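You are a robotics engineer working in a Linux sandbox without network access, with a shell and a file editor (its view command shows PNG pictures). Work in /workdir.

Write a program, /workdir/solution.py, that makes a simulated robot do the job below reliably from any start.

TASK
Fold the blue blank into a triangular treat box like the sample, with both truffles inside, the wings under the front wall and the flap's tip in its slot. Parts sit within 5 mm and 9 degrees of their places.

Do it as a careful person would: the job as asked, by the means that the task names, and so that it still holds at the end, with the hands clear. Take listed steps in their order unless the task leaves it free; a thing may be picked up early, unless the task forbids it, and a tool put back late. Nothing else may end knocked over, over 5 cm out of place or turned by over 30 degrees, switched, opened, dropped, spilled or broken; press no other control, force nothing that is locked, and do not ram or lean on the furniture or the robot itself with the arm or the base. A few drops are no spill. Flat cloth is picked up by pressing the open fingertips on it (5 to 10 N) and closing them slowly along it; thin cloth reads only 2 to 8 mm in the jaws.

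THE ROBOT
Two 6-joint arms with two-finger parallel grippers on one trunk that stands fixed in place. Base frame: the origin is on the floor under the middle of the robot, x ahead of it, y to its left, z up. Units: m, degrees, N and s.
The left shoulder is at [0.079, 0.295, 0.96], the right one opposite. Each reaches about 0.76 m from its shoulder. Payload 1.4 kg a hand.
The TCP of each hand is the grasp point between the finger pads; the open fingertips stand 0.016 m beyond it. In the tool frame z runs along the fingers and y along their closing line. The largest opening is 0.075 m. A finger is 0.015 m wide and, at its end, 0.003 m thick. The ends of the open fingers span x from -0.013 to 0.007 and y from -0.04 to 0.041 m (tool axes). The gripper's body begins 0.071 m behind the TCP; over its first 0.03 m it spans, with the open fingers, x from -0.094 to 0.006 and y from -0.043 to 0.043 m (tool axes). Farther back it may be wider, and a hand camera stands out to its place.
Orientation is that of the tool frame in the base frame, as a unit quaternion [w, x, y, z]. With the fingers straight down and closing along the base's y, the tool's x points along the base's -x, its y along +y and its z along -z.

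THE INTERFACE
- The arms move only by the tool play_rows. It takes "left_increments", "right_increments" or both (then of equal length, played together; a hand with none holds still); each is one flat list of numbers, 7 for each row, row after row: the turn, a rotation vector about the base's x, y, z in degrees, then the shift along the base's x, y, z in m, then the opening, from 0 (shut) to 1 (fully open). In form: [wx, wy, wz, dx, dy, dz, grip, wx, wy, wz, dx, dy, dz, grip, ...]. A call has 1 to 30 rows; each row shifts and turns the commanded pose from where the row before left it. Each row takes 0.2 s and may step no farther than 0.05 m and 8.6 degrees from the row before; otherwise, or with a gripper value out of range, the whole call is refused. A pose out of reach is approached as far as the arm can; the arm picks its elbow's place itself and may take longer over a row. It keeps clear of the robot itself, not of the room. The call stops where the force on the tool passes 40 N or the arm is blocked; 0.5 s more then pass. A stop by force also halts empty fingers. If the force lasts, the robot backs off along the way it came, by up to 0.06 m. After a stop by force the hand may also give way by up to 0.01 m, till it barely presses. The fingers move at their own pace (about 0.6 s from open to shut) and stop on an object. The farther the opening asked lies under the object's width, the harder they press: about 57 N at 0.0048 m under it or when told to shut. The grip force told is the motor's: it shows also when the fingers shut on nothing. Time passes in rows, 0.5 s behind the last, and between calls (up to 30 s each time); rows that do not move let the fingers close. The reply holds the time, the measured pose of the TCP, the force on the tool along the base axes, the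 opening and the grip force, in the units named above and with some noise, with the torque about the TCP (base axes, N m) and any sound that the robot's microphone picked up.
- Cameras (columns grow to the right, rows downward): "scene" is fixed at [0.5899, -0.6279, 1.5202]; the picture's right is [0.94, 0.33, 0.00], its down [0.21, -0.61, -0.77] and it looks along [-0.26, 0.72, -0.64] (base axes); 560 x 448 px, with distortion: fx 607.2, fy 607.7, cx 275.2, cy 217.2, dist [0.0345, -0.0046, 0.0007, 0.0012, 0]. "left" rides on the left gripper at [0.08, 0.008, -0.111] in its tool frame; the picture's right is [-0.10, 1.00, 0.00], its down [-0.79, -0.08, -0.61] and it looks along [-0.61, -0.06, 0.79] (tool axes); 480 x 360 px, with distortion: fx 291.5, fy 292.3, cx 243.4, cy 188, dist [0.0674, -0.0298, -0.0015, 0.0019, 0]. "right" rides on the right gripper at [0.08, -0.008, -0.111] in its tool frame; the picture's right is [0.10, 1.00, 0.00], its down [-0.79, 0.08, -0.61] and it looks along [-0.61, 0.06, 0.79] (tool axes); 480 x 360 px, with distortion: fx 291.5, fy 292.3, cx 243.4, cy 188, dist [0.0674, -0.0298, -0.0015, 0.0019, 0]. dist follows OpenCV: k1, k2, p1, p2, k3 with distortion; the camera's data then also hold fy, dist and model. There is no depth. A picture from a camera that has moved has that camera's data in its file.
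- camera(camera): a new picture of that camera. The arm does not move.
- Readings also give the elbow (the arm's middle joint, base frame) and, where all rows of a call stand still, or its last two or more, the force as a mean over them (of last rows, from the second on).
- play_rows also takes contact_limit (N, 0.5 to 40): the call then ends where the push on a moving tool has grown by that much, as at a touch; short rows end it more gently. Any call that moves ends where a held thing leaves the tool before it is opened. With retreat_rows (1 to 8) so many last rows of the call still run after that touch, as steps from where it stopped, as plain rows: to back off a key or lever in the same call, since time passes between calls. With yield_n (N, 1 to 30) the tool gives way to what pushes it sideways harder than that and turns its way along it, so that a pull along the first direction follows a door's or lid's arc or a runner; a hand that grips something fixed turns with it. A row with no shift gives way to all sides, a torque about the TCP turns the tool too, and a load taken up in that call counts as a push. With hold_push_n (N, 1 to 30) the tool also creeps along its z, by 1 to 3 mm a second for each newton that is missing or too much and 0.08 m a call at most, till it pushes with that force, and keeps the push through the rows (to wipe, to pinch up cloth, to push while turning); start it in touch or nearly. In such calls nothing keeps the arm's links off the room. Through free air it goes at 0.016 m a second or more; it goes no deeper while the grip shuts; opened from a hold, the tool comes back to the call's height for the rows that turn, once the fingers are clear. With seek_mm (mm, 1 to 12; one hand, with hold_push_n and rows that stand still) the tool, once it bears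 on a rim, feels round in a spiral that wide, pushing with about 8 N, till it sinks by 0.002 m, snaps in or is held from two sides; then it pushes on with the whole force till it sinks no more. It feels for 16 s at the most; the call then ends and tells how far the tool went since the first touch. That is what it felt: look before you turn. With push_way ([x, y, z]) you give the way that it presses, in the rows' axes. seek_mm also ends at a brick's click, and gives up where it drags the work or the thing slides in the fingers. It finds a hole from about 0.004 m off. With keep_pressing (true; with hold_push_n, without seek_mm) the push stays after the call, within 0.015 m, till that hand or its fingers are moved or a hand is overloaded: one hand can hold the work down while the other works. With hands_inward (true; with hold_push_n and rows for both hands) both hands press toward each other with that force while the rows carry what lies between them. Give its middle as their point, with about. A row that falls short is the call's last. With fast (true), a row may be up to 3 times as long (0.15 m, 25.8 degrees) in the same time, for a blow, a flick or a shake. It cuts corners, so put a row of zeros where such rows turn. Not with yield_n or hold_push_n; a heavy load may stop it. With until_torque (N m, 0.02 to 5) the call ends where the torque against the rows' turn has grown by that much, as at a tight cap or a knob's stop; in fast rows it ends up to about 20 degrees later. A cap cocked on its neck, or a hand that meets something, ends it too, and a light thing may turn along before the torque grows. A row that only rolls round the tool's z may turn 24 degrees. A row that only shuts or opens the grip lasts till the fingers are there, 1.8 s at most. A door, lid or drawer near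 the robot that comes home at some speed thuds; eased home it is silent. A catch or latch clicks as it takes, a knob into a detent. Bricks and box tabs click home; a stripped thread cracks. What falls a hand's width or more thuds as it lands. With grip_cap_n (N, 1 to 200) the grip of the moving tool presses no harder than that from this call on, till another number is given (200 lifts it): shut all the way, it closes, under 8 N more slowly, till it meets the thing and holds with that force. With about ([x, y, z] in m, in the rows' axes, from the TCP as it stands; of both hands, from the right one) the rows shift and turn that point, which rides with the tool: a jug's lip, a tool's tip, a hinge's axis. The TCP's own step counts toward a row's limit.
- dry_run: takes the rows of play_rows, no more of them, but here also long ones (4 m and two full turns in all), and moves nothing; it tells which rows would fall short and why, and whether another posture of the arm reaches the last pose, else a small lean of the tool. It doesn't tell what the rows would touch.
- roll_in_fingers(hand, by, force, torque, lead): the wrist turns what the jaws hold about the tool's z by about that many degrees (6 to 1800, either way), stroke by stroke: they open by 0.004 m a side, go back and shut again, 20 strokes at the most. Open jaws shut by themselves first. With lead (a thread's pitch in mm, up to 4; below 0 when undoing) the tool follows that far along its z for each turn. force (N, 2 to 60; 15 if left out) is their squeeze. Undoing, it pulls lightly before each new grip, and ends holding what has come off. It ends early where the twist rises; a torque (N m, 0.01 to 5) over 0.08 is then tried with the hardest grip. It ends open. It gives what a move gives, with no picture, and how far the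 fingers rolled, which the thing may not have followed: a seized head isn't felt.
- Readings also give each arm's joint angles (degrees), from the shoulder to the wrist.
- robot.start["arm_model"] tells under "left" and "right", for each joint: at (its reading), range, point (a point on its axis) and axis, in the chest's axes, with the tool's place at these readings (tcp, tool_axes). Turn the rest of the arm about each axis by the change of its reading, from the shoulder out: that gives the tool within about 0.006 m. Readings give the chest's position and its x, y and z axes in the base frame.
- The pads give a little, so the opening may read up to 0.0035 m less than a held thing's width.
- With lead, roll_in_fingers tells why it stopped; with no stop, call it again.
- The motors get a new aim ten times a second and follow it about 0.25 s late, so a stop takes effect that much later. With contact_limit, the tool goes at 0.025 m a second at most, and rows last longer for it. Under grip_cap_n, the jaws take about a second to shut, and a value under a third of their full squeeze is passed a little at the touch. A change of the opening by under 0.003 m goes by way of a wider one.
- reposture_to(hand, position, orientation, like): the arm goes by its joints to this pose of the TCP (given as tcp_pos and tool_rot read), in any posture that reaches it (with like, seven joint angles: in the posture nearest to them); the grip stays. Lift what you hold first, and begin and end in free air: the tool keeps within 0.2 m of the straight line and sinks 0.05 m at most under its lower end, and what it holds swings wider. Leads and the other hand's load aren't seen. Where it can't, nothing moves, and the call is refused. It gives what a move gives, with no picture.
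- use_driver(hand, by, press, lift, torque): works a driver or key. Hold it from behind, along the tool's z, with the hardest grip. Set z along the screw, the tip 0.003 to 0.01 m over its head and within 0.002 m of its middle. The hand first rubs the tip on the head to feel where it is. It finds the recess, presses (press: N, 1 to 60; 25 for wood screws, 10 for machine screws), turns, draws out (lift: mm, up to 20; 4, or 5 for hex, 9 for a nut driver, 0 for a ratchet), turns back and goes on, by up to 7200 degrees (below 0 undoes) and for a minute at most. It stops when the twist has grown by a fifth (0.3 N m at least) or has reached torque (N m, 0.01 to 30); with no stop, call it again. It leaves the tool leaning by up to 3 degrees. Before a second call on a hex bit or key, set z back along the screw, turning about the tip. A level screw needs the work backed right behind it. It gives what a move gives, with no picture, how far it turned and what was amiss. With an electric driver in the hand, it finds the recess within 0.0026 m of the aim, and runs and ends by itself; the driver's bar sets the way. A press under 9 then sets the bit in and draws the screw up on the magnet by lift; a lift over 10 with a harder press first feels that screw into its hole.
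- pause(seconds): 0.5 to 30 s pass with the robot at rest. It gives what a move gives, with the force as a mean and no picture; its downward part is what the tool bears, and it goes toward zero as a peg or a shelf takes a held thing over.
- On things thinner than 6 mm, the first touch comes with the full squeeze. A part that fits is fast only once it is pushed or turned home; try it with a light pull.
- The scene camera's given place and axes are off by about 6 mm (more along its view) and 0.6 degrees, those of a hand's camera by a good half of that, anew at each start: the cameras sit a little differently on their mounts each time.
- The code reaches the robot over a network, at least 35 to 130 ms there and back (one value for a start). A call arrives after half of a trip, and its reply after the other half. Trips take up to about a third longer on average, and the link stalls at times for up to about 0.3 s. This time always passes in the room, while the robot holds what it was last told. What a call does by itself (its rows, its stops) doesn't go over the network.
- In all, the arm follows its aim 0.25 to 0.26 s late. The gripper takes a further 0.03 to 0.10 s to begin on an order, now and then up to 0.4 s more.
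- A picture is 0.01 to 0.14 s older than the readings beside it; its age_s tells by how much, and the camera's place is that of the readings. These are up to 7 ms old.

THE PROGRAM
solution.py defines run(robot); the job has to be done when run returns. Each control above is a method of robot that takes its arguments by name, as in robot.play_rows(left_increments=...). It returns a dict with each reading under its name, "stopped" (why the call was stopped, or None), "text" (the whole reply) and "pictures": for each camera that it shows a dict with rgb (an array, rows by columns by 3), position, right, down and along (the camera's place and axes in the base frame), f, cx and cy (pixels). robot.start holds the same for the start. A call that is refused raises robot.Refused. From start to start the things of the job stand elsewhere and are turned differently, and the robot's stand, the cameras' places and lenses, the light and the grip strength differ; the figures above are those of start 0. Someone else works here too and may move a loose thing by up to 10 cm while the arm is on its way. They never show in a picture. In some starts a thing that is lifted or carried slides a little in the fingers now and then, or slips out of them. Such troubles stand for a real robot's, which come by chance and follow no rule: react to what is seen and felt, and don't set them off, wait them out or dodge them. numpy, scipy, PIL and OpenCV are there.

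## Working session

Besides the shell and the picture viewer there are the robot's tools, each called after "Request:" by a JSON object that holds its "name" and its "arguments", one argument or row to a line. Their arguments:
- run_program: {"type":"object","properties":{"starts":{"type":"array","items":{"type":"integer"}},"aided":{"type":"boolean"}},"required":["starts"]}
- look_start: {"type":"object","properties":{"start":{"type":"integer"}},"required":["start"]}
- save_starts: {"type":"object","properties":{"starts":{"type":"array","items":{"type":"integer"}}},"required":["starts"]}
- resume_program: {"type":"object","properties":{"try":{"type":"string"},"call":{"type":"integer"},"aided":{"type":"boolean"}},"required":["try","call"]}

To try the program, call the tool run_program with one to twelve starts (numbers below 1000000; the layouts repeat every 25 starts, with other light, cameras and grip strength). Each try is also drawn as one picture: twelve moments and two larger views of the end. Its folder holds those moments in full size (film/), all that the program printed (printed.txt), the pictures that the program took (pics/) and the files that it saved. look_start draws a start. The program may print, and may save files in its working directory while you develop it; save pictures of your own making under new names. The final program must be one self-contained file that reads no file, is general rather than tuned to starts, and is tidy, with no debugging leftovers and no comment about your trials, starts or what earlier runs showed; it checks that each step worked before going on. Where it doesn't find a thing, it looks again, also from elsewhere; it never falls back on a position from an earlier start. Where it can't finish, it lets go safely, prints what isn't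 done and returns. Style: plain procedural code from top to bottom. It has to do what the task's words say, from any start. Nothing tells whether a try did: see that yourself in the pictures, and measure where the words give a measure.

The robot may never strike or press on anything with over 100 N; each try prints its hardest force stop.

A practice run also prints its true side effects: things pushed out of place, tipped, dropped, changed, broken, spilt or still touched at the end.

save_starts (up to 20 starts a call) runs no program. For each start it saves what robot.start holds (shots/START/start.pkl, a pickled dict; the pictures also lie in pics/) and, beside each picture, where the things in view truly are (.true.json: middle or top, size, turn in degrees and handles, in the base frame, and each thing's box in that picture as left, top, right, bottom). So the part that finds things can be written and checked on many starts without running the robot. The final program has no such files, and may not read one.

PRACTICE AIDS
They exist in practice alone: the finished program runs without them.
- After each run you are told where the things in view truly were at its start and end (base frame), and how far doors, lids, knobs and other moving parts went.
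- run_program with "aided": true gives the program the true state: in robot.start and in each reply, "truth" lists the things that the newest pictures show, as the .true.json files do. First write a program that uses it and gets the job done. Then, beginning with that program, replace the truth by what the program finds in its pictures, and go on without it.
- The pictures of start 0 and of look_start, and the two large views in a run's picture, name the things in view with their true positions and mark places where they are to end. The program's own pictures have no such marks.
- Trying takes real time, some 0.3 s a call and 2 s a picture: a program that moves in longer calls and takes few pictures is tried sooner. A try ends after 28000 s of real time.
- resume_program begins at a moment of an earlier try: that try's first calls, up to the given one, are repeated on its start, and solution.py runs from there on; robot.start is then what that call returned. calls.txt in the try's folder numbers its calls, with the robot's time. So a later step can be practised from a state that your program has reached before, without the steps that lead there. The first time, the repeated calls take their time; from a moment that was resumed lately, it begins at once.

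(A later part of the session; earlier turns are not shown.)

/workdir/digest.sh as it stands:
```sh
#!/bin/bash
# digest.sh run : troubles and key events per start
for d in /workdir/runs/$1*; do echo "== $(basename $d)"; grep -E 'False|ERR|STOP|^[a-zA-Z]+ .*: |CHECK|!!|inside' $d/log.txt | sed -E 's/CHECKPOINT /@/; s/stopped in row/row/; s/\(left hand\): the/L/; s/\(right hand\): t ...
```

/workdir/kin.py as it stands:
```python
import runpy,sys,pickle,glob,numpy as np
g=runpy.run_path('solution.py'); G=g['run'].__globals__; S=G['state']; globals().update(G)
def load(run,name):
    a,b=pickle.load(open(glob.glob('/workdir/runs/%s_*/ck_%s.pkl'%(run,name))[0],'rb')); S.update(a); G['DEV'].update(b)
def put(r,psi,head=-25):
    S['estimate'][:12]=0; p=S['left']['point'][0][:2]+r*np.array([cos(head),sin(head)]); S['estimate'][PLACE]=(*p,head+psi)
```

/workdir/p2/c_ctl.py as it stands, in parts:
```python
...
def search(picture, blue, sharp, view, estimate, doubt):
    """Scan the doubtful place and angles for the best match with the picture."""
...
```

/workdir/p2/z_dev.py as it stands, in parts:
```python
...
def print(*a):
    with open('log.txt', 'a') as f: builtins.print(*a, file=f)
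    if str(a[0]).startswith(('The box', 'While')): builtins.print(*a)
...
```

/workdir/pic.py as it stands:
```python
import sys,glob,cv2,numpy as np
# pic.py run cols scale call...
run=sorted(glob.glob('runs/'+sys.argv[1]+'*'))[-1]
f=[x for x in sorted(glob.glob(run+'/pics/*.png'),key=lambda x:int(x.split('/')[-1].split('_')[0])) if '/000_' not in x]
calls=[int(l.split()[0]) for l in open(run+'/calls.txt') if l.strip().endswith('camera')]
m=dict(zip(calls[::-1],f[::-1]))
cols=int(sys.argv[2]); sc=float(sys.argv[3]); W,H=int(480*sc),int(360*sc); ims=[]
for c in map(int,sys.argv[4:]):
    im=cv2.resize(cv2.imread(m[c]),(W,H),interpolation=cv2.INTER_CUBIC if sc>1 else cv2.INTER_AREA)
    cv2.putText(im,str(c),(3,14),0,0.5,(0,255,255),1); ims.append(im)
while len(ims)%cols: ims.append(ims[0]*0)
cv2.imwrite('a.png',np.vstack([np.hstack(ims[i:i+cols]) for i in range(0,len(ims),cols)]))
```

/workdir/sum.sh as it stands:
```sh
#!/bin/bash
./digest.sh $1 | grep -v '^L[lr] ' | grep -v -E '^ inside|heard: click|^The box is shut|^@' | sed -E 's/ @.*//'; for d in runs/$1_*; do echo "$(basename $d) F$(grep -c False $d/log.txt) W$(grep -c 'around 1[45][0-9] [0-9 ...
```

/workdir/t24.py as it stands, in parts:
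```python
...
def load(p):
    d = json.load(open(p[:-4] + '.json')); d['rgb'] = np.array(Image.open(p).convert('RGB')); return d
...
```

```bash
cd /workdir && ./sum.sh 098 | cut -c1-200; sed -n '/CHECKPOINT raised/,/CHECKPOINT front/p' runs/098_start142/log.txt | cut -c1-190;  sed -n '/CHECKPOINT filled/,$p' runs/098_start142/log.txt | cut -c1-220; echo; sed -n '/CHECKPOINT filled/,$p' runs/098_start144/log.txt | cut -c1-220
```

```text
== 098_start138
 STOP 61 row 1 L force on the tool passed its limit a 0.0551 4.2 
folding the ends: row 1 L force on the tool passed its limit at 40 N (the readings are from after the stop) 
== 098_start139
== 098_start140
 STOP 70 row 3 L held thing left the tool 0.0497 0.1
shutting the box: the blank is not where it was 
== 098_start141
putting the truffles in: the truffle is not where it was 
== 098_start142
 STOP 556 row 4 L held thing left the tool 0.03 0.1 
== 098_start143
folding the ends: the right end is out of reach 
folding the ends: the fingers missed the right end
== 098_start144
 STOP 402 row 5 R held thing left the tool; the comma 0.0745 0.0 
putting the truffles in: row 5 R held thing left the tool  
== 098_start145
folding the back: the blank is not where it was 
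== 098_start146
 STOP 86 row 5 L held thing left the tool 0.0485 4.3 
folding the ends: the fingers missed the right end 
 STOP 553 row 11 R held thing left the tool; the comm 0.0747 0.0 
putting the truffles in: row 11 R held thing left the tool  
== 098_start147
098_start138 F1 W2 P0 C1 19 198 262 296 357 388 436 504  inside[([-7.9,8.8,11.5]),([15.,-8.,18.6])]2
098_start139 F0 W2 P0 C1 19 155 222 255 324 340 369 433  inside[([-0.9,3.7,11.5]),([-10.,-8.,18.9])]1
098_start140 F2 W2 P3 C1 23 166 227 260 364 380 409 473  inside[([11.2,8.8,11.5]),([-9.,12.2,11.5])]0
098_start141 F0 W2 P0 C1 19 192 257 290 331 349 378 449  inside[([18.3,-5.7,11.5]),([-12.8,-8.2,11.5])]0
098_start142 F0 W2 P1 C1 19 179 245 277 344 360 387 452  inside[([-8.7,-15.8,11.5]),([14.3,-6.,11.5])]0
098_start143 F0 W2 P0 C1 19 217 287 321 364 394 425 490  inside[([16.1,-3.7,11.5]),([-7.,0.8,11.5])]0
098_start144 F0 W2 P0 C1 19 154 216 249 318 336 382 441  inside[([-0.,-26.9,11.5]),([-5.6,13.6,11.5])]0
098_start145 F1 W2 P0 C1 19 252 313 345 427 443 488 553  inside[([11.5,0.4,11.5]),([-10.4,-1.8,11.5])]0
098_start146 F1 W2 P0 C1 19 320 385 417 458 476 508 591  inside[([10.2,-0.5,11.5]),([-15.,-2.,18.1])]1
098_start147 F0 W2 P0 C1 19 182 243 276 318 335 367 432  inside[([13.4,-3.5,11.5]),([-5.,15.,11.5])]0
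CHECKPOINT raised 277
Ll 279 True 100/100 b3.2  j [ 1.4  2.2 -0.4] [416 106 -26] T 423 105 -26  
Ll 285 True 105/105 b1.7  j [-1.4 -0.4 -0.6] [416 106 -26] T 423 105 -26  
  around 291 w 15.6 f 0.1 F [-4.5 -0.6  2.2] tip [ 3.7 -1.2  1.9] T 423 105 -26 
  pinched 293 w 0.3 f 55.9 F [-3.1  0.   1.8] tip [ 3.6 -1.2  1.7] T 421 105 -26 t1 flap=2 tip=17
  rolled 295 w 0.3 f 55.7 F [ 0.  -0.7  1.8] tip [-20.7  -2.9 -34. ] T 416 96 -27 t19 back=21 flap=-0 tip=128
Ll 300 True 102/103 b2.8  j [5.4 2.3 0.6] [410 106 -27] T 415 102 -26 tip=68 
Ll 301 True 97/99 b1.0  j [ 0.1 -0.   0.2] [410 107 -27] T 415 102 -26  
Ll 303 True 178/178 b1.9  j [-1.   1.2 -0.8] [409 106 -27] T 415 102 -26  
Ll 305 True 108/109 b1.9  j [ 1.5 -0.6  0.7] [408 106 -27] T 415 102 -26  
  pinned 28 reach 178 309 w 35.4 f 0.0 F [-1.3  1.2 13.9] tip [-17.3  -0.8 -36.8] 
  scooped 311 w 22.8 f 0.1 F [-5.2 -0.3 12.1] tip [-21.3  -0.4 -35.6] T 416 104 -27 t20 tip=172
Ll 315 True 91/95 b1.2  j [-1.8 -2.4 -0.8] [408 109 -28] T 415 106 -28 tip=95 
Ll 316 True 83/89 b1.1  j [-0.2 -0.1  0.1] [408 109 -28] T 415 106 -28  
Ll 318 True 170/171 b2.1  j [ 0.4 -1.4 -0.4] [408 110 -28] T 415 106 -28  
Ll 320 True 68/69 b1.7  j [ 1.3 -0.9  0.9] [408 110 -28] T 415 106 -28  
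Ll 326 True 48/50 b0.9  j [-0.4  0.3  0. ] [408 110 -28] T 415 106 -28  
  around 332 w 15.9 f 0.1 F [ 1.3 -0.9  2.5] tip [-1.7  1.   1.7] T 415 106 -28 t1 
  pinched 334 w 0.3 f 59.9 F [ 1.3 -1.6  1.2] tip [-2.   0.4  1.3] T 416 105 -27 t1 back=19 tip=98
  rolled 336 w 0.3 f 60.3 F [-2.   1.1 -1.7] tip [-1.4  5.7 -1.8] T 410 108 -28 t3 tip=92
Ll 341 True 68/70 b1.1  j [ 5.4  3.2 -0.6] [402 110 -28] T 410 108 -27  
Ll 342 True 62/64 b1.4  j [-0.  -0.1  0.1] [402 110 -28] T 410 108 -27  
Ll 344 True 194/197 b2.7  j [-1.2  1.1 -0.3] [402 110 -28] T 410 108 -27  
CHECKPOINT tip 344
Ll 346 True 111/111 b1.9  j [ 2.2 -1.2  0.4] [401 111 -28] T 410 108 -27  
  around 350 w 24.3 f 0.1 F [-1.   0.7 -1.1] tip [ -3.  -11.5  31.6] T 410 108 -27 
  pinched 352 w 0.3 f 57.0 F [-0.3 -0.3 -0.2] tip [ -2.2 -10.8  32. ] T 408 108 -27 
  tipped (66, 0, 35, 1) 354 w 0.3 f 57.0 F [-3.1  4.8  3.1] tip [-47.  -50.   62.8] T 392 84 -26 t65 front=65
Ll 358 True 95/97 b0.9  j [ 3.6  0.9 -1.4] [398 112 -28] T 406 108 -27 front=31 
Ll 360 True 181/181 b2.1  j [-1.3  0.5  1. ] [398 111 -28] T 406 108 -27  
CHECKPOINT front 360
CHECKPOINT filled 452
Ll 455 True 194/195 b4.2  j [ 3.1 -1.7  0.8] [404 116 -29] T 408 109 -29  ERR Rwing+10
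Lr 458 True 158/162 b1.0  j [ 0.7 -0.4  0.7] [404 116 -29] T 408 109 -29  ERR Rwing+10
Lr 462 True 145/160 b1.8  j [0.9 0.6 0.3] [405 116 -29] T 408 109 -29  ERR Rwing+10
Ll 465 True 95/106 b1.7 x2 j [-1.   1.8 -0.4] [405 116 -29] T 408 109 -29  
  before 472 w 0.0 f 46.5 F [ 0.9 -0.1  2.7] tip [84.8  0.2 74.1] T 408 109 -29 
  pushed L [10.2  6.4 91.5] [ 8.9  0.  96.2] R [56.7 -0.  12.7] 474 w 75.0 f 0.1 F [-3.3 -4.1  1.9] tip [58.4  2.1 11.7] T 412 114 -29 t1 front=33 back=87 flap=2
  pushed L [-2.6  2.7 64.2] [-3.6 -0.  69.9] R [47. -0. 23.] 476 w 75.0 f 0.1 F [-0.5 -1.6 -3.4] tip [47.8  3.6 21.4] T 416 116 -30 t3 front=43 back=101
  pushed L [-8.9  2.  48.1] [-7.7  0.  44.4] R [24.1  0.  32.9] 478 w 75.0 f 0.1 F [-3.4 -5.9  2.1] tip [19.5  5.  37.8] T 422 124 -30 front=60 back=123
  pushed L [-14.2   0.7  45.7] [-11.1   0.   34.3] R [-0.3 -0.  31. ] 480 w 75.0 f 0.0 F [-3.6 -5.7  1.6] tip [-6.1  6.  37.8] T 422 122 -30 front=85 back=124 Lend=85
  pushed L [-23.1   2.4  45. ] [-17.4   0.   31.6] R [-11.2  -0.   25.3] 482 w 75.0 f 0.1 F [-5.2 -6.5  1.5] tip [-19.2   4.   33.6] T 416 115 -30 front=112 Rend=78 Rwing=90 Lwing=87
  spread 484 w 58.5 f 0.0 F [8.5 3.8 2.7] tip [-39.5  -0.1  61.1] T 416 113 -30 front=114 back=123 flap=18 Rwing=91
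  flap 486 w 33.9 f 0.0 F [7.7 1.9 1.7] tip [-36.3  -0.5  45.3] T 414 109 -31 front=118 back=122 flap=95 Rwing=93 Lwing=90
  home 488 w 30.9 f 0.0 F [8.  2.3 2. ] tip [-32.9  -0.4  43.7] T 415 110 -31 flap=109
  home 490 w 28.8 f 5.4 F [1.2 2.2 6.7] tip [-33.1  -0.2  43. ] T 415 110 -31 tip=92
  home 492 w 28.8 f 5.1 F [1.3 2.7 7.5] tip [-32.8  -0.4  43. ] T 415 110 -31 
  home 494 w 28.8 f 5.0 F [-3.5  2.7  6.5] tip [-32.3  -0.7  43.1] T 415 110 -31 
  home 496 w 26.4 f 22.7 F [-2.9  2.7  7. ] tip [-30.5  -1.6  44.1] T 416 110 -31 front=121 back=120 flap=112 tip=80 Rwing=98 Lwing=103
Ll 502 True 143/143 b1.9  j [  1.8 -25.5  -0.6] [416 137 -28] T 418 133 -28 front=70 back=72 flap=64 Rwing=82 Lwing=83 ERR flap+4 tip+14
Lr 505 True 140/140 b4.2  j [ 0.8 -2.1 -0.1] [416 138 -28] T 418 133 -28  ERR tip+14
   holds {'left': (22, 0, -1), 'right': (22, 40, 1)}
Lr 509 True 104/105 b2.0  j [-0.2  0.2  2.5] [415 138 -28] T 418 133 -28  ERR tip+13
  beside 511 w 0.0 f 0.0 F [0.2 1.1 2.6] tip [26.7  0.6 37.3] T 418 133 -28 
Ll 513 True 134/147 b1.7  j [0.5 3.1 0.5] [416 136 -28] T 418 133 -28  ERR tip+13
  beside 516 w 0.0 f 42.3 F [-3.2  2.1  0.7] tip [20.2  0.2 35.3] T 418 133 -28 
  pressed [-2.7  0.7 34.3] 518 w 0.0 f 0.0 F [ 8.1  5.3 -2.3] tip [-2.  -5.4 23.8] T 418 133 -28 Rend=99 Lend=98
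  pressed [-3.8 -0.6 38.4] 520 w 0.0 f 0.1 F [ 8.2  3.3 -2. ] tip [-2.4 -5.  23.9] T 418 134 -28 
Ll 524 True 158/166 b1.9  j [ 0.3 -2.4 -0.3] [417 138 -28] T 418 134 -28 Rend=93 Lend=95 ERR tip+13
Lr 527 True 118/118 b3.6  j [ 0.6  0.5 -1. ] [417 138 -28] T 418 134 -28  ERR tip+13
Lr 531 True 75/86 b1.9 x2 j [1.4 0.3 0.7] [417 138 -28] T 418 134 -28  ERR tip+13
Ll 534 True 15/15 b3.3  j [ 1.4  1.4 -0.1] [416 138 -28] T 418 134 -28  ERR tip+13
  before 541 w 0.0 f 46.0 F [ 0.2 -0.6  1.7] tip [42.6 -0.2 45.6] T 418 134 -28 
  pushed L [13.1  2.  43.7] [18.6  0.  46.5] R [20.7 -0.  34. ] 543 w 74.7 f 0.0 F [-4.4 -5.2  1.6] tip [20.1  2.1 36.4] T 420 132 -28 front=78 back=77
  pushed L [-1.3  4.  39.4] [ 3.9  0.  44.9] R [ 2.6 -0.  33.8] 545 w 74.7 f 0.0 F [-4.3 -6.   1.7] tip [ 0.   2.9 37. ] T 420 133 -29 front=99 back=97
  pushed L [-13.9   6.   33.5] [-7.2  0.  35.3] R [-8.2 -0.  30.6] 547 w 74.7 f 0.0 F [-4.  -5.8  2.9] tip [-13.    2.1  35.6] T 420 134 -29 front=114 back=118 Rwing=85 Lwing=84
  pushed L [-19.7   4.7  32.1] [-17.4   0.   31.6] R [-12.1  -0.   26.8] 549 w 75.0 f 1.3 F [-5.9 -9.5  3. ] tip [-13.5  -0.   32.1] T 418 131 -28 front=120 back=120 flap=66 Rwing=88 Lwing=87
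  spread 551 w 57.9 f 1.0 F [ 7.4  3.4 -2.4] tip [-37.5   0.9  50.3] T 419 132 -28 flap=63
  flap 553 w 33.6 f 0.0 F [7.1 3.5 1.4] tip [-35.4   1.2  42.4] T 419 132 -28 flap=110
  home 555 w 30.3 f 0.1 F [4.8 3.5 2.5] tip [-26.7   0.1  44.1] T 425 141 -28 front=119 tip=69 Rwing=87 Lwing=86
   STOP 556 stopped in row 4 (left hand): the held thing left the tool; the comman 0.03 0.1
   !! 556 heard: click
  home 557 w 30.0 f 0.1 F [-0.3 -0.3 -0.1] tip [-22.4  -0.7  43.1] T 426 142 -29 front=120 flap=121 tip=-4 Rwing=88 Lwing=88
  home 558 w 30.0 f 0.1 F [-0.3 -0.3 -0.1] tip [-22.4  -0.7  43.1] T 426 142 -29 
  home 559 w 30.0 f 0.1 F [-0.3 -0.3 -0.1] tip [-22.4  -0.7  43.1] T 426 142 -29 
  home 560 w 30.0 f 0.1 F [-0.3 -0.3 -0.1] tip [-22.4  -0.7  43.1] T 426 142 -29 
Ll 566 True 62/63 b2.9  j [-4.3 -2.  -0.7] [420 139 -26] T 422 135 -27  ERR tip+94
Lr 569 True 0/0 b4.2  j [-0.7 -0.1 -0.9] [420 139 -26] T 422 135 -27  ERR tip+94
The box is shut with both truffles inside.

CHECKPOINT filled 441
Ll 444 True 196/196 b4.4  j [-0.3  1.7  0.3] [466  31 -23] T 465 38 -21  
Lr 447 True 162/163 b1.0  j [0.4 0.4 0.2] [466  31 -23] T 465 38 -21  
Lr 451 True 139/156 b2.2 x2 j [1.6 1.4 1.3] [466  31 -23] T 465 38 -21  
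Ll 454 True 102/102 b1.5  j [0.1 0.5 0.7] [466  31 -23] T 465 38 -21  
  before 465 w 0.0 f 39.6 F [-0.4 -0.2 -1.2] tip [88.6  0.  75.3] T 465 38 -21 
  pushed L [13.7  2.7 91.7] [ 8.9  0.  96.2] R [57.3 -0.  17.8] 467 w 74.9 f 0.0 F [ 1.1 -0.9 -3.5] tip [62.9  0.8 13.4] T 467 40 -22 back=85 flap=2
  pushed L [ 1.3  1.5 64.8] [-3.6  0.  69.9] R [47.5 -0.  28.2] 469 w 74.9 f 0.3 F [-0.6 -1.5 -3.7] tip [51.9 -0.2 23.6] T 468 46 -22 t3 front=38 back=98
  pushed L [-3.7 -5.6 49.4] [-7.7  0.  44.4] R [24.1 -0.  32.9] 471 w 75.0 f 0.2 F [-5.8 -5.3  2.3] tip [25.8  6.2 35.7] T 481 58 -23 front=49 back=120
  pushed L [-9.1 -4.9 49.1] [-11.1   0.   34.3] R [-0.7 -0.  33.1] 473 w 74.9 f 0.0 F [-5.3 -5.2  2.3] tip [-3.4  3.9 36.9] T 480 55 -22 front=79
  pushed L [-16.2  -6.1  49. ] [-17.4   0.   31.6] R [-12.7  -0.   27.9] 475 w 74.9 f 0.1 F [-5.3 -5.6  1.7] tip [-18.6   3.   32.7] T 479 48 -22 front=105
  spread 477 w 58.2 f 0.1 F [ 7.7  1.4 -1.8] tip [-39.8  -2.2  57.5] T 472 37 -21 front=120 flap=26 Rwing=89 Lwing=88
  flap 479 w 33.7 f 0.0 F [2.7 1.1 0.1] tip [-33.9  -2.5  47.2] T 473 40 -21 front=118 flap=92 Rwing=87 Lwing=86
   !! 480 heard: click
  home 481 w 30.7 f 0.0 F [4.3 1.3 1.1] tip [-28.6  -2.1  40.9] T 473 41 -22 front=119 flap=118
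  home 482 w 30.7 f 0.0 F [4.3 1.3 1.1] tip [-28.6  -2.1  40.9] T 473 41 -22 
  home 483 w 30.7 f 0.0 F [4.3 1.3 1.1] tip [-28.6  -2.1  40.9] T 473 41 -22 
  home 484 w 30.7 f 0.0 F [4.3 1.3 1.1] tip [-28.6  -2.1  40.9] T 473 41 -22 
  home 485 w 30.7 f 0.0 F [4.3 1.3 1.1] tip [-28.6  -2.1  40.9] T 473 41 -22 
Ll 491 True 64/64 b1.8  j [-7.1 -8.6 -1.4] [475  35 -23] T 475 43 -22  
Lr 494 True 19/19 b4.1  j [-0.5 -2.4 -0.5] [476  36 -23] T 475 43 -22  
The box is shut with both truffles inside.
```

```bash
cd /workdir && python3 pic.py 098_start142 3 1 458 476 478 480 482 484 486 490 496; grep -E 'wing' runs/098_start142/log.txt | sed -n 1,30p | cut -c1-170
```

```text
  leaned 74 w 47.4 f 0.1 F [-0.3 -0.8 23.4] tip [14.6 -5.4 17.1] T 440 93 51 Rend=11 Rwing=1
  pinched 116 w 0.6 f 59.8 F [10.4  1.5 -3.1] tip [21.4 -2.8 33.4] T 432 92 51 Rend=50 Rwing=-0
  scooped 161 w 33.9 f 0.6 F [-4.5 -0.4 10. ] tip [-42.1  -0.8   3.1] T 430 98 51 Lend=166 Lwing=-3
Ll 165 True 125/125 b1.0  j [-3.7 -0.7 -0.8] [427 102  51] T 431 99 51 Lend=94 Lwing=-1 
  scooped 175 w 33.9 f 0.5 F [ 2.   0.7 10.8] tip [-43.8  -1.7   3.6] T 433 101 51 Rend=166 Rwing=-5
Ll 179 True 105/107 b1.1  j [ 1.9  1.  -0.7] [427 100  51] T 432 100 51 Rend=93 Rwing=-1 
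  rolled 158 206 w 0.3 f 60.2 F [-3.5  0.3 13.8] tip [-18.1   9.1  -6.3] T 422 113 114 Rend=75 Rwing=152
  back 209 w 0.3 f 60.0 F [ 1.2 -2.   1.4] tip [ 2.1  7.2 19.2] T 424 113 114 Rend=100 Rwing=90
Ll 212 True 112/114 b2.0  j [-4.6  0.6 -2.6] [418 113 114] T 424 113 114 Rend=93 Rwing=82 
  rolled 158 237 w 0.3 f 60.3 F [-0.1 -0.1  7.6] tip [-12.4  -9.5  -8.1] T 423 108 8 t2 back=2 Lend=74 Lwing=153
  back 240 w 0.3 f 60.2 F [-0.4  0.2 -0.8] tip [ 2.7 -8.9 17.4] T 425 109 8 Lend=101 Lwing=90
Ll 243 True 119/121 b2.0  j [ 1.5 -0.7 -2.1] [417 112   7] T 425 110 8 Lend=95 Lwing=83 
CHECKPOINT wings 245
  down 447 w 24.3 f 4.1 F [-4.  -7.1  6.1] tip [29.1 -8.6 19.3] T 407 112 -27 Rend=82 Lend=100 Rwing=78
  released 449 w 32.4 f 0.0 F [1.2 0.2 0.5] tip [29.1 -7.5 20.8] T 408 110 -29 Rend=81 Lend=95 Rwing=74
Lr 452 True 173/181 b1.0  j [ 0.8  2.7 -0.3] [405 114 -29] T 408 109 -29 Lend=87 ERR Rwing+10
Ll 455 True 194/195 b4.2  j [ 3.1 -1.7  0.8] [404 116 -29] T 408 109 -29  ERR Rwing+10
Lr 458 True 158/162 b1.0  j [ 0.7 -0.4  0.7] [404 116 -29] T 408 109 -29  ERR Rwing+10
Lr 462 True 145/160 b1.8  j [0.9 0.6 0.3] [405 116 -29] T 408 109 -29  ERR Rwing+10
  pushed L [-23.1   2.4  45. ] [-17.4   0.   31.6] R [-11.2  -0.   25.3] 482 w 75.0 f 0.1 F [-5.2 -6.5  1.5] tip [-19.2   4.   33.6] T 416 115 -30 front=112 Rend=78 Rwing
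  spread 484 w 58.5 f 0.0 F [8.5 3.8 2.7] tip [-39.5  -0.1  61.1] T 416 113 -30 front=114 back=123 flap=18 Rwing=91
  flap 486 w 33.9 f 0.0 F [7.7 1.9 1.7] tip [-36.3  -0.5  45.3] T 414 109 -31 front=118 back=122 flap=95 Rwing=93 Lwing=90
  home 496 w 26.4 f 22.7 F [-2.9  2.7  7. ] tip [-30.5  -1.6  44.1] T 416 110 -31 front=121 back=120 flap=112 tip=80 Rwing=98 Lwing=103
Ll 502 True 143/143 b1.9  j [  1.8 -25.5  -0.6] [416 137 -28] T 418 133 -28 front=70 back=72 flap=64 Rwing=82 Lwing=83 ERR flap+4 tip+14
  pushed L [-13.9   6.   33.5] [-7.2  0.  35.3] R [-8.2 -0.  30.6] 547 w 74.7 f 0.0 F [-4.  -5.8  2.9] tip [-13.    2.1  35.6] T 420 134 -29 front=114 back=118 Rwing=85 L
  pushed L [-19.7   4.7  32.1] [-17.4   0.   31.6] R [-12.1  -0.   26.8] 549 w 75.0 f 1.3 F [-5.9 -9.5  3. ] tip [-13.5  -0.   32.1] T 418 131 -28 front=120 back=120 flap
  home 555 w 30.3 f 0.1 F [4.8 3.5 2.5] tip [-26.7   0.1  44.1] T 425 141 -28 front=119 tip=69 Rwing=87 Lwing=86
  home 557 w 30.0 f 0.1 F [-0.3 -0.3 -0.1] tip [-22.4  -0.7  43.1] T 426 142 -29 front=120 flap=121 tip=-4 Rwing=88 Lwing=88
```

View /workdir/a.png

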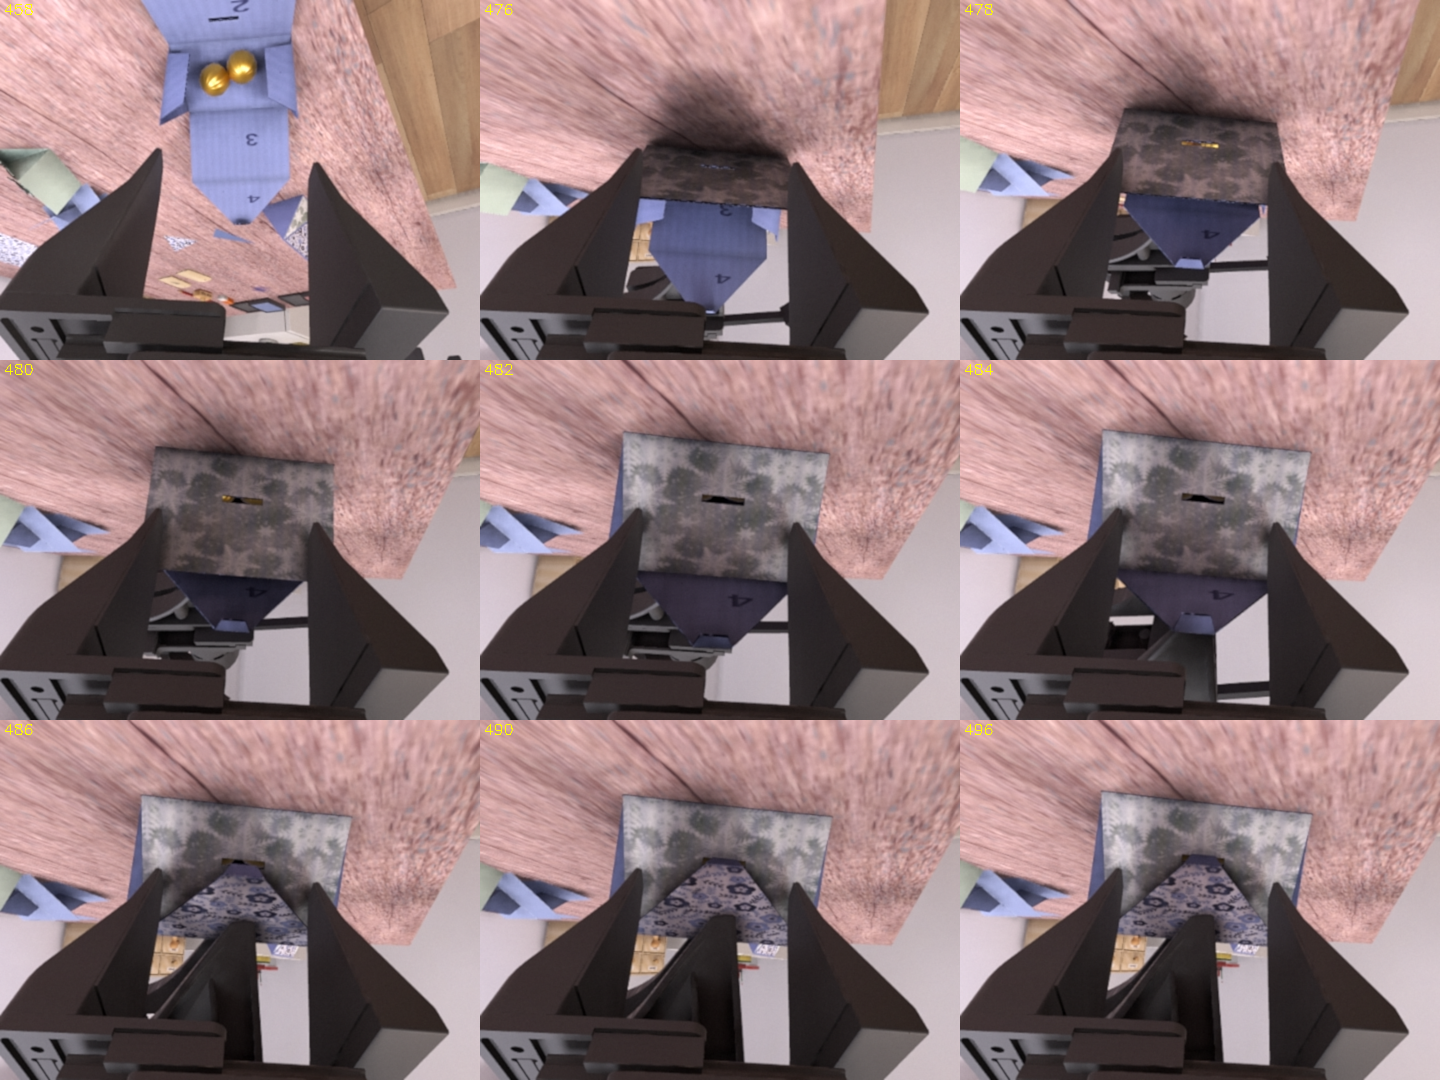

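```bash
cd /workdir && cat > t26.py <<'EOF'
import glob, re, pickle, gzip, numpy as np
for run in sorted(glob.glob('runs/09[3568]_*')):
    log = open(run + '/log.txt').read()
    if 'CHECKPOINT filled' not in log: continue
    tail = log[log.index('CHECKPOINT filled'):]
    c = int(re.search(r'before (\d+)', tail).group(1))
    looks = sorted(int(x[-7:-4]) for x in glob.glob(run + '/look_*.pkl')); ks = [l for l in looks if l < c]
    _, before, _, T = pickle.load(gzip.open(run + '/look_%03d.pkl' % ks[-2])); e = before['estimate']
    first = tail[tail.index('before %d' % c):]; first = first[:first.index('\nLl')]
    back = max([float(x) for x in re.findall(r'back=(\d+)', first)])
    pre = first[:first.index('heard')] if 'heard' in first else first + ' NOCLICK'
    homes = re.findall(r'(?:home|flap) \d+ w (\S+) f (\S+)', pre)
    post = re.findall(r'(?:home|flap) \d+ w (\S+) f (\S+)', first[len(pre):])[:1]
    print(run[-3:], 'P' if 'holds' in tail[:tail.index('before %d' % c)] else ' ', 'true R %.0f L %.0f est R %.0f L %.0f' % (T['right end']['now'], T['left end']['now'], e[19], e[20]), 'wings %.0f %.0f' % (T['right wing']['now'], T['left wing']['now']), 'tip %.0f' % T['tip']['now'], 'back', back, ' '.join('%s/%s' % h for h in homes), '|', ' '.join('%s/%s' % h for h in post))
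EOF
python3 t26.py
```

```text
110   true R 93 L 92 est R 93 L 90 wings 82 79 tip 97 back 120.0 33.5/0.1 30.2/0.1 | 25.9/0.1
111   true R 90 L 94 est R 91 L 95 wings 84 84 tip 98 back 120.0 33.6/0.0 30.8/0.1 | 28.0/7.9
112   true R 92 L 94 est R 93 L 96 wings 82 76 tip 98 back 120.0 33.2/0.6 30.4/0.1 26.8/1.0 | 23.8/5.4
113   true R 89 L 94 est R 90 L 93 wings 56 85 tip 98 back 121.0 33.3/0.2 30.1/0.0 | 27.7/8.0
114   true R 92 L 92 est R 93 L 93 wings 83 82 tip 97 back 120.0 33.6/0.0 | 30.6/0.1
115   true R 90 L 94 est R 91 L 95 wings 79 83 tip 97 back 120.0 33.7/0.1 30.6/0.1 | 26.5/1.1
127   true R 91 L 93 est R 92 L 96 wings 83 83 tip 97 back 120.0 33.5/0.0 | 30.5/1.0
132   true R 92 L 92 est R 92 L 92 wings 84 83 tip 94 back 120.0 33.8/0.0 | 30.7/0.1
116   true R 93 L 92 est R 93 L 93 wings 82 81 tip 93 back 120.0 33.4/0.2 | 30.4/0.0
117   true R 93 L 93 est R 94 L 93 wings 83 81 tip 97 back 121.0 33.8/0.1 | 27.6/40.4
118   true R 93 L 92 est R 93 L 88 wings 82 82 tip 98 back 120.0 34.0/0.0 30.8/0.0 | 27.3/4.9
119   true R 92 L 93 est R 93 L 96 wings 82 80 tip 99 back 120.0 33.4/0.0 30.4/0.1 | 39.1/0.0
120   true R 93 L 94 est R 93 L 95 wings 84 83 tip 98 back 121.0  | 34.7/3.1
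121   true R 92 L 94 est R 93 L 94 wings 84 83 tip 97 back 120.0 33.3/0.0 30.3/1.0 | 27.0/3.6
122   true R 94 L 93 est R 95 L 95 wings 82 82 tip 97 back 121.0 34.3/0.1 | 30.0/0.1
123   true R 92 L 94 est R 93 L 95 wings 84 83 tip 95 back 120.0 33.3/0.1 30.4/0.1 | 26.7/0.1
124   true R 93 L 94 est R 94 L 95 wings 82 85 tip 97 back 121.0 33.5/0.1 | 30.6/0.0
125   true R 92 L 91 est R 93 L 91 wings 82 84 tip 97 back 120.0 33.5/0.1 | 30.4/0.0
126   true R 94 L 94 est R 94 L 96 wings 82 82 tip 98 back 121.0 34.0/0.0 | 31.5/10.4
128   true R 91 L 93 est R 92 L 93 wings 83 88 tip 97 back 120.0 34.0/0.1 | 25.7/13.9
129   true R 92 L 95 est R 92 L 95 wings 83 85 tip 98 back 120.0 34.6/0.6 30.4/0.2 26.2/0.9 | 23.6/1.7
130   true R 92 L 92 est R 92 L 92 wings 84 83 tip 97 back 120.0 33.3/0.1 30.3/0.1 | 27.5/10.5
131   true R 92 L 94 est R 92 L 95 wings 82 73 tip 96 back 120.0 34.1/0.0 | 30.1/1.9
133   true R 93 L 95 est R 94 L 96 wings 84 81 tip 90 back 121.0 33.9/0.1 | 29.8/0.1
134   true R 92 L 94 est R 92 L 92 wings 82 71 tip 98 back 121.0 33.7/0.0 | 30.3/0.0
135   true R 92 L 93 est R 93 L 93 wings 80 82 tip 97 back 121.0 34.2/0.1 | 30.0/0.0
136   true R 90 L 92 est R 91 L 94 wings 83 82 tip 93 back 120.0 32.7/0.0 29.5/0.0 26.3/0.0 | 30.8/3.4
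137   true R 94 L 95 est R 94 L 96 wings 83 77 tip 98 back 121.0 34.2/0.7 30.4/0.6 26.4/0.8 | 23.8/8.6
138   true R 91 L 92 est R 92 L 92 wings 82 83 tip 97 back 120.0 33.7/0.1 30.5/0.1 | 27.8/7.5
139   true R 92 L 95 est R 93 L 95 wings 73 83 tip 98 back 120.0 33.9/0.0 30.6/0.0 | 24.3/37.8
140   true R 92 L 91 est R 93 L 91 wings 83 78 tip 98 back 120.0 33.1/0.1 30.2/0.0 | 27.0/3.1
141   true R 93 L 93 est R 94 L 95 wings 79 79 tip 93 back 121.0 34.7/0.1 | 29.8/2.1
142   true R 81 L 87 est R 81 L 87 wings 74 82 tip 95 back 124.0 33.9/0.0 30.9/0.0 28.8/5.4 28.8/5.1 28.8/5.0 26.4/22.7 | 
143   true R 93 L 92 est R 93 L 91 wings 83 84 tip 98 back 120.0 34.5/0.7 30.4/0.1 | 28.1/4.7
144   true R 92 L 94 est R 93 L 96 wings 83 82 tip 98 back 120.0 33.7/0.0 | 30.7/0.0
145   true R 92 L 93 est R 93 L 94 wings 84 83 tip 97 back 120.0 34.3/0.0 27.8/0.1 27.0/0.3 | 24.2/6.2
146   true R 91 L 94 est R 91 L 95 wings 82 84 tip 93 back 120.0 33.3/1.1 | 31.5/9.6
147   true R 92 L 93 est R 93 L 93 wings 82 83 tip 93 back 121.0 33.8/0.0 30.4/0.0 26.3/0.0 | 24.2/8.5
```

```bash
cd /workdir && sed -n '/CHECKPOINT back/,/CHECKPOINT filled/p' runs/098_start142/log.txt | cut -c1-170 | grep -v truffle; echo; sed -n '/CHECKPOINT filled/,$p' runs/098_start140/log.txt | cut -c1-200 | grep -v -E 'home|pushed'; grep -B8 -A4 'not where it was' runs/098_start145/log.txt | cut -c1-200
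```

```text
CHECKPOINT back 387
   into ((-10, -8), (16, 0, 75)) -0.35607511511661816
  around 401 w 39.0 f 0.1 F [2.6 1.2 0.7] tip [ 117.9 -229.8    7.4] T 408 111 -27 
  gripped 403 w 24.3 f 2.4 F [-0.1  1.   0. ] tip [ 117.9 -230.4    6.9] T 408 111 -27 
Lr 406 True 170/193 b3.3 x2 j [ 4.7 -1.8  1.6] [402 119 -27] T 408 111 -27  
  over 412 w 24.3 f 2.7 F [ 1.   0.2 -0.1] tip [-5.7 -4.3 32. ] T 408 111 -27 
  down 414 w 24.6 f 3.9 F [-1.6 -2.3  3.8] tip [-8.6 -7.   9.2] T 408 111 -27 
  released 416 w 32.4 f 0.0 F [-1.1 -2.2  3.6] tip [-9.2 -6.9  5.5] T 408 111 -27 
Lr 419 True 167/174 b0.7  j [-2.9  1.7 -1.6] [403 117 -27] T 408 111 -27  
   inside [array([-0.6, -7.9, 11.5])] 0
   into ((21, -8), (16, -12, -105)) -6.829498933366748
  around 433 w 38.4 f 0.0 F [ 3.2  0.7 -2.5] tip [ 151.9 -291.1    7.7] T 408 111 -27 
  gripped 435 w 24.3 f 5.9 F [ 4.3  0.5 -0.8] tip [ 151.4 -291.5    8.9] T 408 111 -27 
Lr 439 True 172/172 b1.3  j [-0.6 -1.2 -0.1] [403 117 -27] T 408 111 -27  
  over 445 w 24.3 f 5.5 F [-1.  -0.4  0.8] tip [16.7 -9.8 32.6] T 407 111 -27 
  down 447 w 24.3 f 4.1 F [-4.  -7.1  6.1] tip [29.1 -8.6 19.3] T 407 112 -27 Rend=82 Lend=100 Rwing=78
  released 449 w 32.4 f 0.0 F [1.2 0.2 0.5] tip [29.1 -7.5 20.8] T 408 110 -29 Rend=81 Lend=95 Rwing=74
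Lr 452 True 173/181 b1.0  j [ 0.8  2.7 -0.3] [405 114 -29] T 408 109 -29 Lend=87 ERR Rwing+10
   inside [array([ -8.7, -15.8,  11.5]), array([14.3, -6. , 11.5])] 0
CHECKPOINT filled 452

CHECKPOINT filled 473
Ll 476 True 172/175 b4.6  j [ 2.1 -0.2  0.9] [478 173 -21] T 488 158 -22  
Lr 479 True 167/178 b1.1  j [-0.9  0.8  0.2] [478 173 -21] T 488 158 -22  
Lr 483 True 125/130 b1.9  j [ 0.8 -0.3 -0.1] [478 173 -21] T 488 158 -22  
Ll 486 True 50/51 b3.0  j [ 1.6 -0.3  0.2] [477 174 -21] T 488 158 -22  
  before 494 w 0.0 f 39.4 F [-0.5 -1.6 -0.5] tip [58.1 -0.6 37.8] T 488 158 -22 
  spread 504 w 58.0 f 0.0 F [ 7.   4.4 -0.6] tip [-39.3  -0.2  54.2] T 494 155 -22 flap=34
  flap 506 w 33.1 f 0.1 F [6.9 3.7 2.5] tip [-39.   -4.2  47.4] T 495 154 -23 flap=96
   !! 509 heard: click
Ll 519 True 52/53 b2.6  j [-7.4 -7.4 -1. ] [486 176 -22] T 498 162 -24  
Lr 522 True 4/4 b3.9  j [-0.9 -0.9  0.1] [486 177 -23] T 498 162 -24  ERR Lend-8
   holds {'left': (22, 0, -1), 'right': (12, 55, 1)}
Lr 526 True 19/21 b2.5  j [-0.6 -0.   0.8] [487 177 -22] T 498 162 -24  ERR Lend-7
  beside 532 w 0.0 f 0.0 F [-5.7 -4.1  0.9] tip [16.4 -2.7 30.9] T 498 162 -24 
Ll 534 True 49/49 b1.9  j [ 0.6  3.4 -0.4] [487 176 -22] T 498 162 -24  ERR Lend-22
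Ll 536 True 6/6 b1.3  j [ 0.7  0.3 -0.2] [487 176 -22] T 498 162 -24  ERR Lend-22
Ll 538 True 52/52 b1.6  j [-0.2 -0.4 -0.2] [486 176 -22] T 498 162 -24  ERR Lend-21
shutting the box: the blank is not where it was
Ll 544 True 55/64 b2.3 x2 j [-0.4 -2.9 -0.2] [488 178 -22] T 498 162 -24  ERR front-19 Rend-5 Lend-18
Lr 547 False 6/11 b10.6 x2 j [0. 0. 0.] [488 178 -22] T 498 162 -24  ERR Rend-5 Lend-18
   holds {'left': (22, 0, -1), 'right': (12, 55, 1)}
Lr 551 True 22/26 b4.2 x2 j [0.6 0.5 0.5] [488 178 -22] T 498 162 -24  ERR Lend-10
  beside 557 w 0.0 f 10.4 F [ 8.2  4.6 -1.9] tip [17.8 -1.5 30.6] T 498 162 -24 
Ll 559 True 22/23 b2.1  j [0.3 2.6 0.1] [489 177 -22] T 498 162 -24  ERR Lend-22
  beside 563 w 0.0 f 42.1 F [-3.9  0.5  1.9] tip [32.3 -0.  35.3] T 498 162 -24 
  pressed [ 3.7  0.7 34.4] 565 w 0.0 f 10.5 F [10.3  6.8 -2.5] tip [ 3.5 -3.8 28.7] T 498 162 -24 
  pressed [ 1.9  0.8 34.4] 567 w 0.0 f 10.5 F [ 9.7  6.  -2.6] tip [ 1.7 -3.6 28.3] T 498 162 -24 
Ll 571 True 68/68 b2.2  j [-0.7 -2.7 -0.3] [490 179 -22] T 498 162 -24  ERR Lend-17
Lr 574 False 4/8 b10.6 x2 j [0. 0. 0.] [490 179 -22] T 498 162 -24  ERR Lend-17
   holds {'left': (22, 0, -1), 'right': (12, 55, 1)}
Lr 578 True 23/26 b4.1 x2 j [1.  1.3 0.2] [489 178 -22] T 498 162 -24  ERR Lend-10
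  beside 581 w 0.0 f 10.0 F [-9.4 -4.8  2. ] tip [15.2 -0.6 35.7] T 498 162 -24 
Ll 583 True 25/27 b1.9  j [ 0.3  2.1 -0.1] [490 177 -22] T 498 162 -24  ERR Lend-7
  beside 586 w 0.0 f 38.6 F [-0.3 -0.2 -3.9] tip [32.3 -0.5 36.1] T 498 162 -24 
  pressed [ 3.8  1.  33.3] 588 w 0.0 f 10.4 F [10.4  6.  -2.7] tip [ 1.  -3.  24.4] T 498 162 -24 
  pressed [ 1.6  0.5 33.1] 590 w 0.0 f 10.5 F [10.9  6.7 -3.6] tip [ 0.7 -3.6 22.7] T 498 162 -24 
Ll 594 True 68/68 b2.1  j [-1.  -1.8 -0.3] [491 178 -22] T 498 162 -24  ERR Lend-17
Lr 597 True 9/9 b4.8  j [0.9 0.9 0. ] [491 178 -22] T 498 162 -24  
The box is shut with both truffles inside.
  around 448 w 23.9 f 0.0 F [ 0.8 -0.3  1.9] tip [ -1.4 -11.4  32.5] T 487 139 -42 
  pinched 450 w 0.3 f 60.0 F [-1.7  1.   4.2] tip [ -1.8 -10.2  31.9] T 486 140 -41 
Ll 454 True 128/129 b0.9  j [-0.3  4.6 -2.1] [479 139 -27] T 486 141 -26  
Ll 456 True 155/156 b1.8  j [-2.3 -2.6  1.2] [480 139 -26] T 486 141 -26  
Lr 459 True 157/172 b36.2  j [-0.6 -7.6 -4.4] [480 138 -26] T 486 141 -26  
Lr 461 True 127/160 b2.3 x2 j [ 0.1 -0.7 -1. ] [481 141 -26] T 486 141 -26  
Lr 463 True 112/123 b1.9  j [ 0.6 -1.9 -2.2] [481 141 -26] T 486 141 -26  
Lr 465 False 83/111 b8.0 x2 j [0. 0. 0.] [481 141 -26] T 486 141 -26  
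folding the back: the blank is not where it was
Ll 468 True 133/133 b0.7  j [ 0.2 -2.6  0.7] [482 144 -26] T 486 141 -26  
Lr 471 True 83/110 b3.7 x2 j [0.3 1.9 0.9] [482 144 -26] T 486 141 -26  
  pinned 476 w 0.0 f 11.3 F [-4.3 -5.4 12.2] tip [  0.6 -22.6  -2.1] T 487 143 -26 
Ll 478 True 88/88 b2.5  j [-1.2 -0.3 -0.2] [482 144 -26] T 488 143 -26  
```

```bash
cd /workdir && python3 - <<'EOF'
import cv2, numpy as np
ims=[cv2.resize(cv2.imread('runs/098_start%s.jpg'%n),(640,480),interpolation=cv2.INTER_AREA) for n in ('140/fit_522','140/fit_534','140/fit_544','145/fit_459','145/fit_461','145/fit_465')]
cv2.imwrite('a.png',np.vstack([np.hstack(ims[:3]),np.hstack(ims[3:])]))
EOF
grep -E 'flap' runs/098_start140/log.txt | cut -c1-160 | head -20
```

```text
  tipped (54, 16, 12, -1) 254 w 0.4 f 51.0 F [-5.7 -1.1  2.6] tip [-58.1  36.7  42. ] T 500 176 -7 t53 back=49 flap=2 Lend=99
  pinched 290 w 0.4 f 53.1 F [-0.5  0.1  1.3] tip [-1.3  5.5 -1.6] T 494 155 -25 t3 back=20 flap=13 tip=12
  rolled 292 w 0.4 f 52.2 F [-0.7 -0.6  6.2] tip [-14.1  -3.4 -25.9] T 498 147 -27 t20 flap=19 tip=110
Ll 297 True 78/81 b9.0 x2 j [ 4.7 -2.1  1.3] [482 155 -24] T 496 156 -25 flap=22 tip=52 ERR back+4 flap-9
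Ll 298 True 70/75 b1.3  j [-0.2 -0.1 -0. ] [482 156 -24] T 496 156 -25  ERR flap-7 tip+16
  scooped 310 w 23.0 f 0.2 F [-4.8 -0.6 12.5] tip [-35.6  -2.3 -41.5] T 500 166 -26 t35 back=19 flap=16 tip=172
  swept 403 w 0.0 f 37.2 F [ 6.8  4.4 -2.3] tip [-11.8   3.3  47.4] T 489 158 -22 back=105 flap=4 tip=137
Ll 409 True 159/161 b2.3  j [-0.1 -0.5 -0.1] [478 174 -21] T 488 158 -22 back=52 flap=14 tip=98 
  spread 504 w 58.0 f 0.0 F [ 7.   4.4 -0.6] tip [-39.3  -0.2  54.2] T 494 155 -22 flap=34
  flap 506 w 33.1 f 0.1 F [6.9 3.7 2.5] tip [-39.   -4.2  47.4] T 495 154 -23 flap=96
  home 508 w 30.2 f 0.0 F [5.7 2.  0.4] tip [-31.2  -5.8  44.6] T 498 159 -23 flap=113
  home 510 w 27.0 f 3.1 F [2.8 2.3 3.1] tip [-28.8  -6.3  42.6] T 500 161 -24 flap=120
```

View /workdir/a.png

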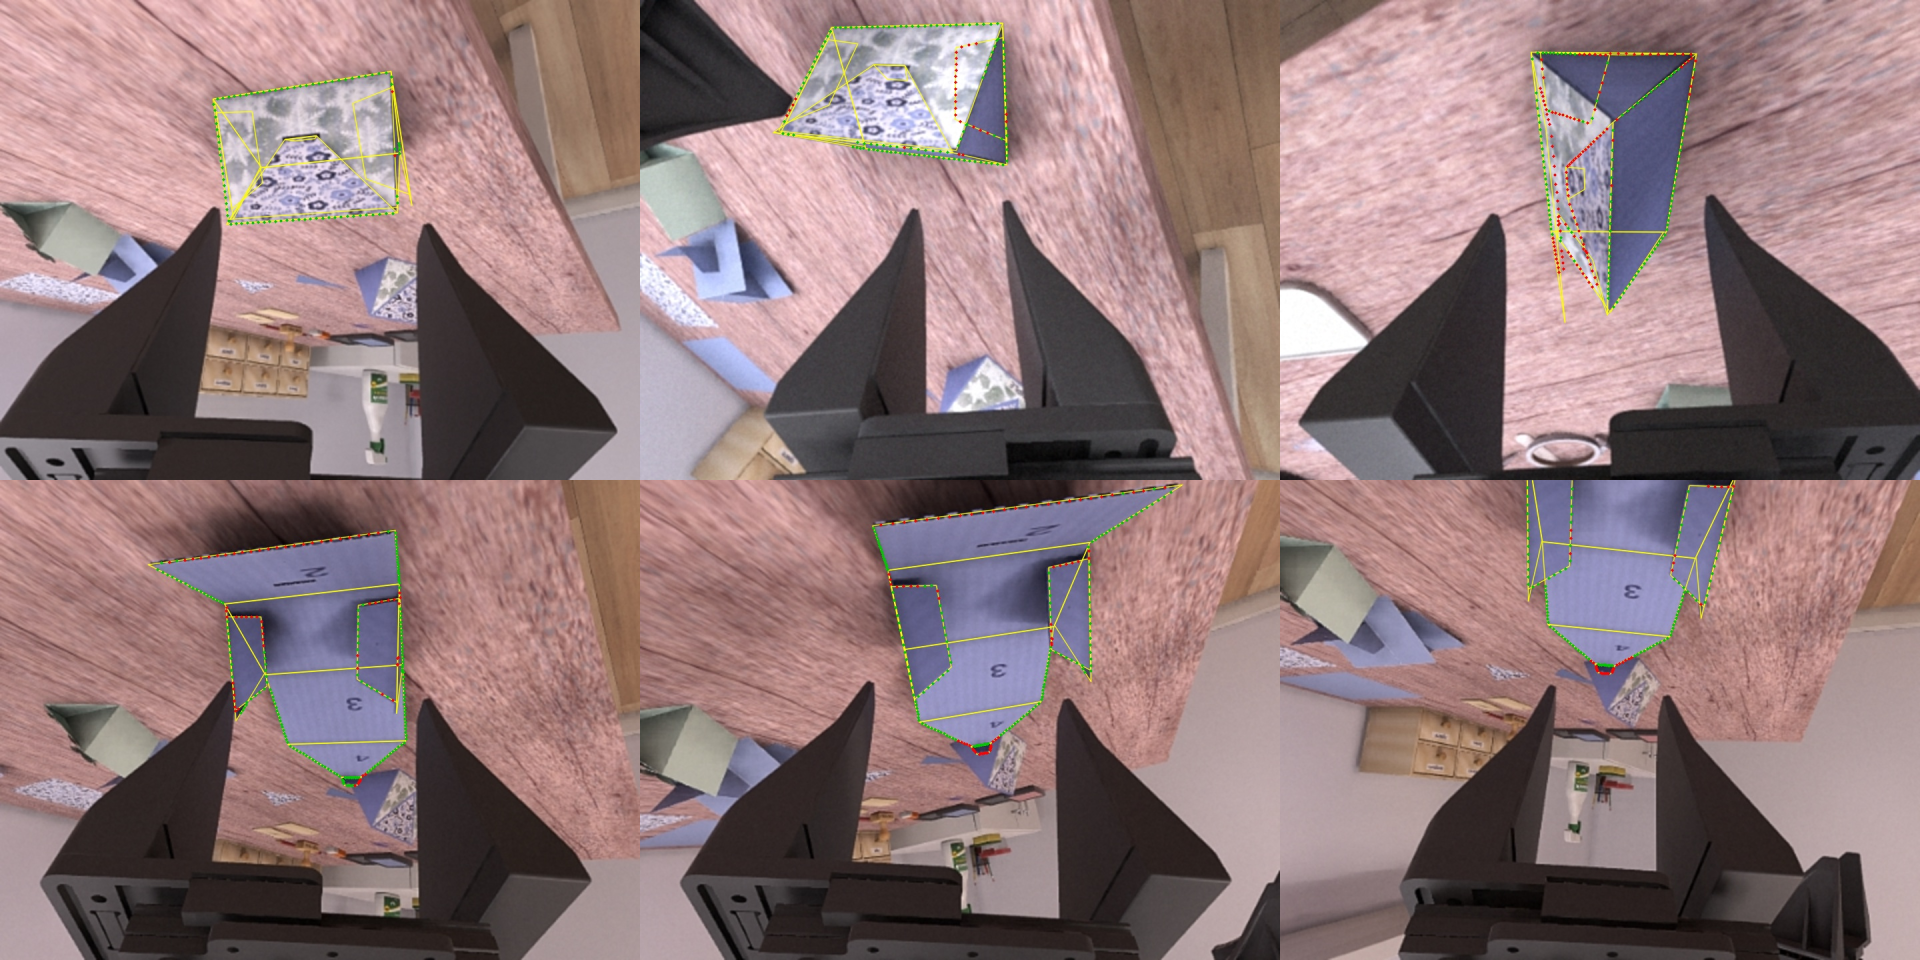

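```bash
cd /workdir && cat relook.py; python3 - <<'EOF'
import cv2, numpy as np
ims=[cv2.resize(cv2.imread('runs/098_start%s.jpg'%n)[60:400,280:680],None,fx=1.6,fy=1.6) for n in ('140/fit_522','140/fit_574','140/fit_597')]
cv2.imwrite('a.png',np.hstack(ims))
EOF
```

```text
# relook.py run call... : refit saved looks offline
from kin import *
import gzip,time,os
ims=[]
for c in sys.argv[1:]:
    f=glob.glob('runs/%s_*/look_%03d.pkl'%(c.split('/')[0],int(c.split('/')[1])))[0]
    hand,before,pic,truth=pickle.load(gzip.open(f)); S.clear(); S.update(before); G['DEV']['truth']=truth; G['DEV']['shown']={}
    if os.environ.get('WIDE'): S['doubt']={**S['doubt'],**{k:10 for k in FOLDS if k!='tip'}}
    class R:
        def camera(s,camera): return {'pictures':pic}
    S['robot']=R(); t=time.time(); ok=G['_look'](hand); fits=S.pop('fits',[])
    print(c,ok,['%d/%d'%(f['matched'].sum(),f['shown'].sum()) for f in fits],'%.1fs'%(time.time()-t),S['estimate'][12:],tr(),'ERR',errs())
    if fits: ims.append(draw_fit(([f for f in fits if f['x'] is S['estimate']] or fits)[-1]))
if len(ims)>3: ims+=[ims[0]*0]*(len(ims)%2); im=np.vstack([np.hstack(ims[:len(ims)//2]),np.hstack(ims[len(ims)//2:])])
else: im=np.hstack(ims)
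k=min(.75,1500/im.shape[1]); cv2.imwrite('a.png',cv2.resize(im,None,fx=k,fy=k,interpolation=cv2.INTER_AREA))
```

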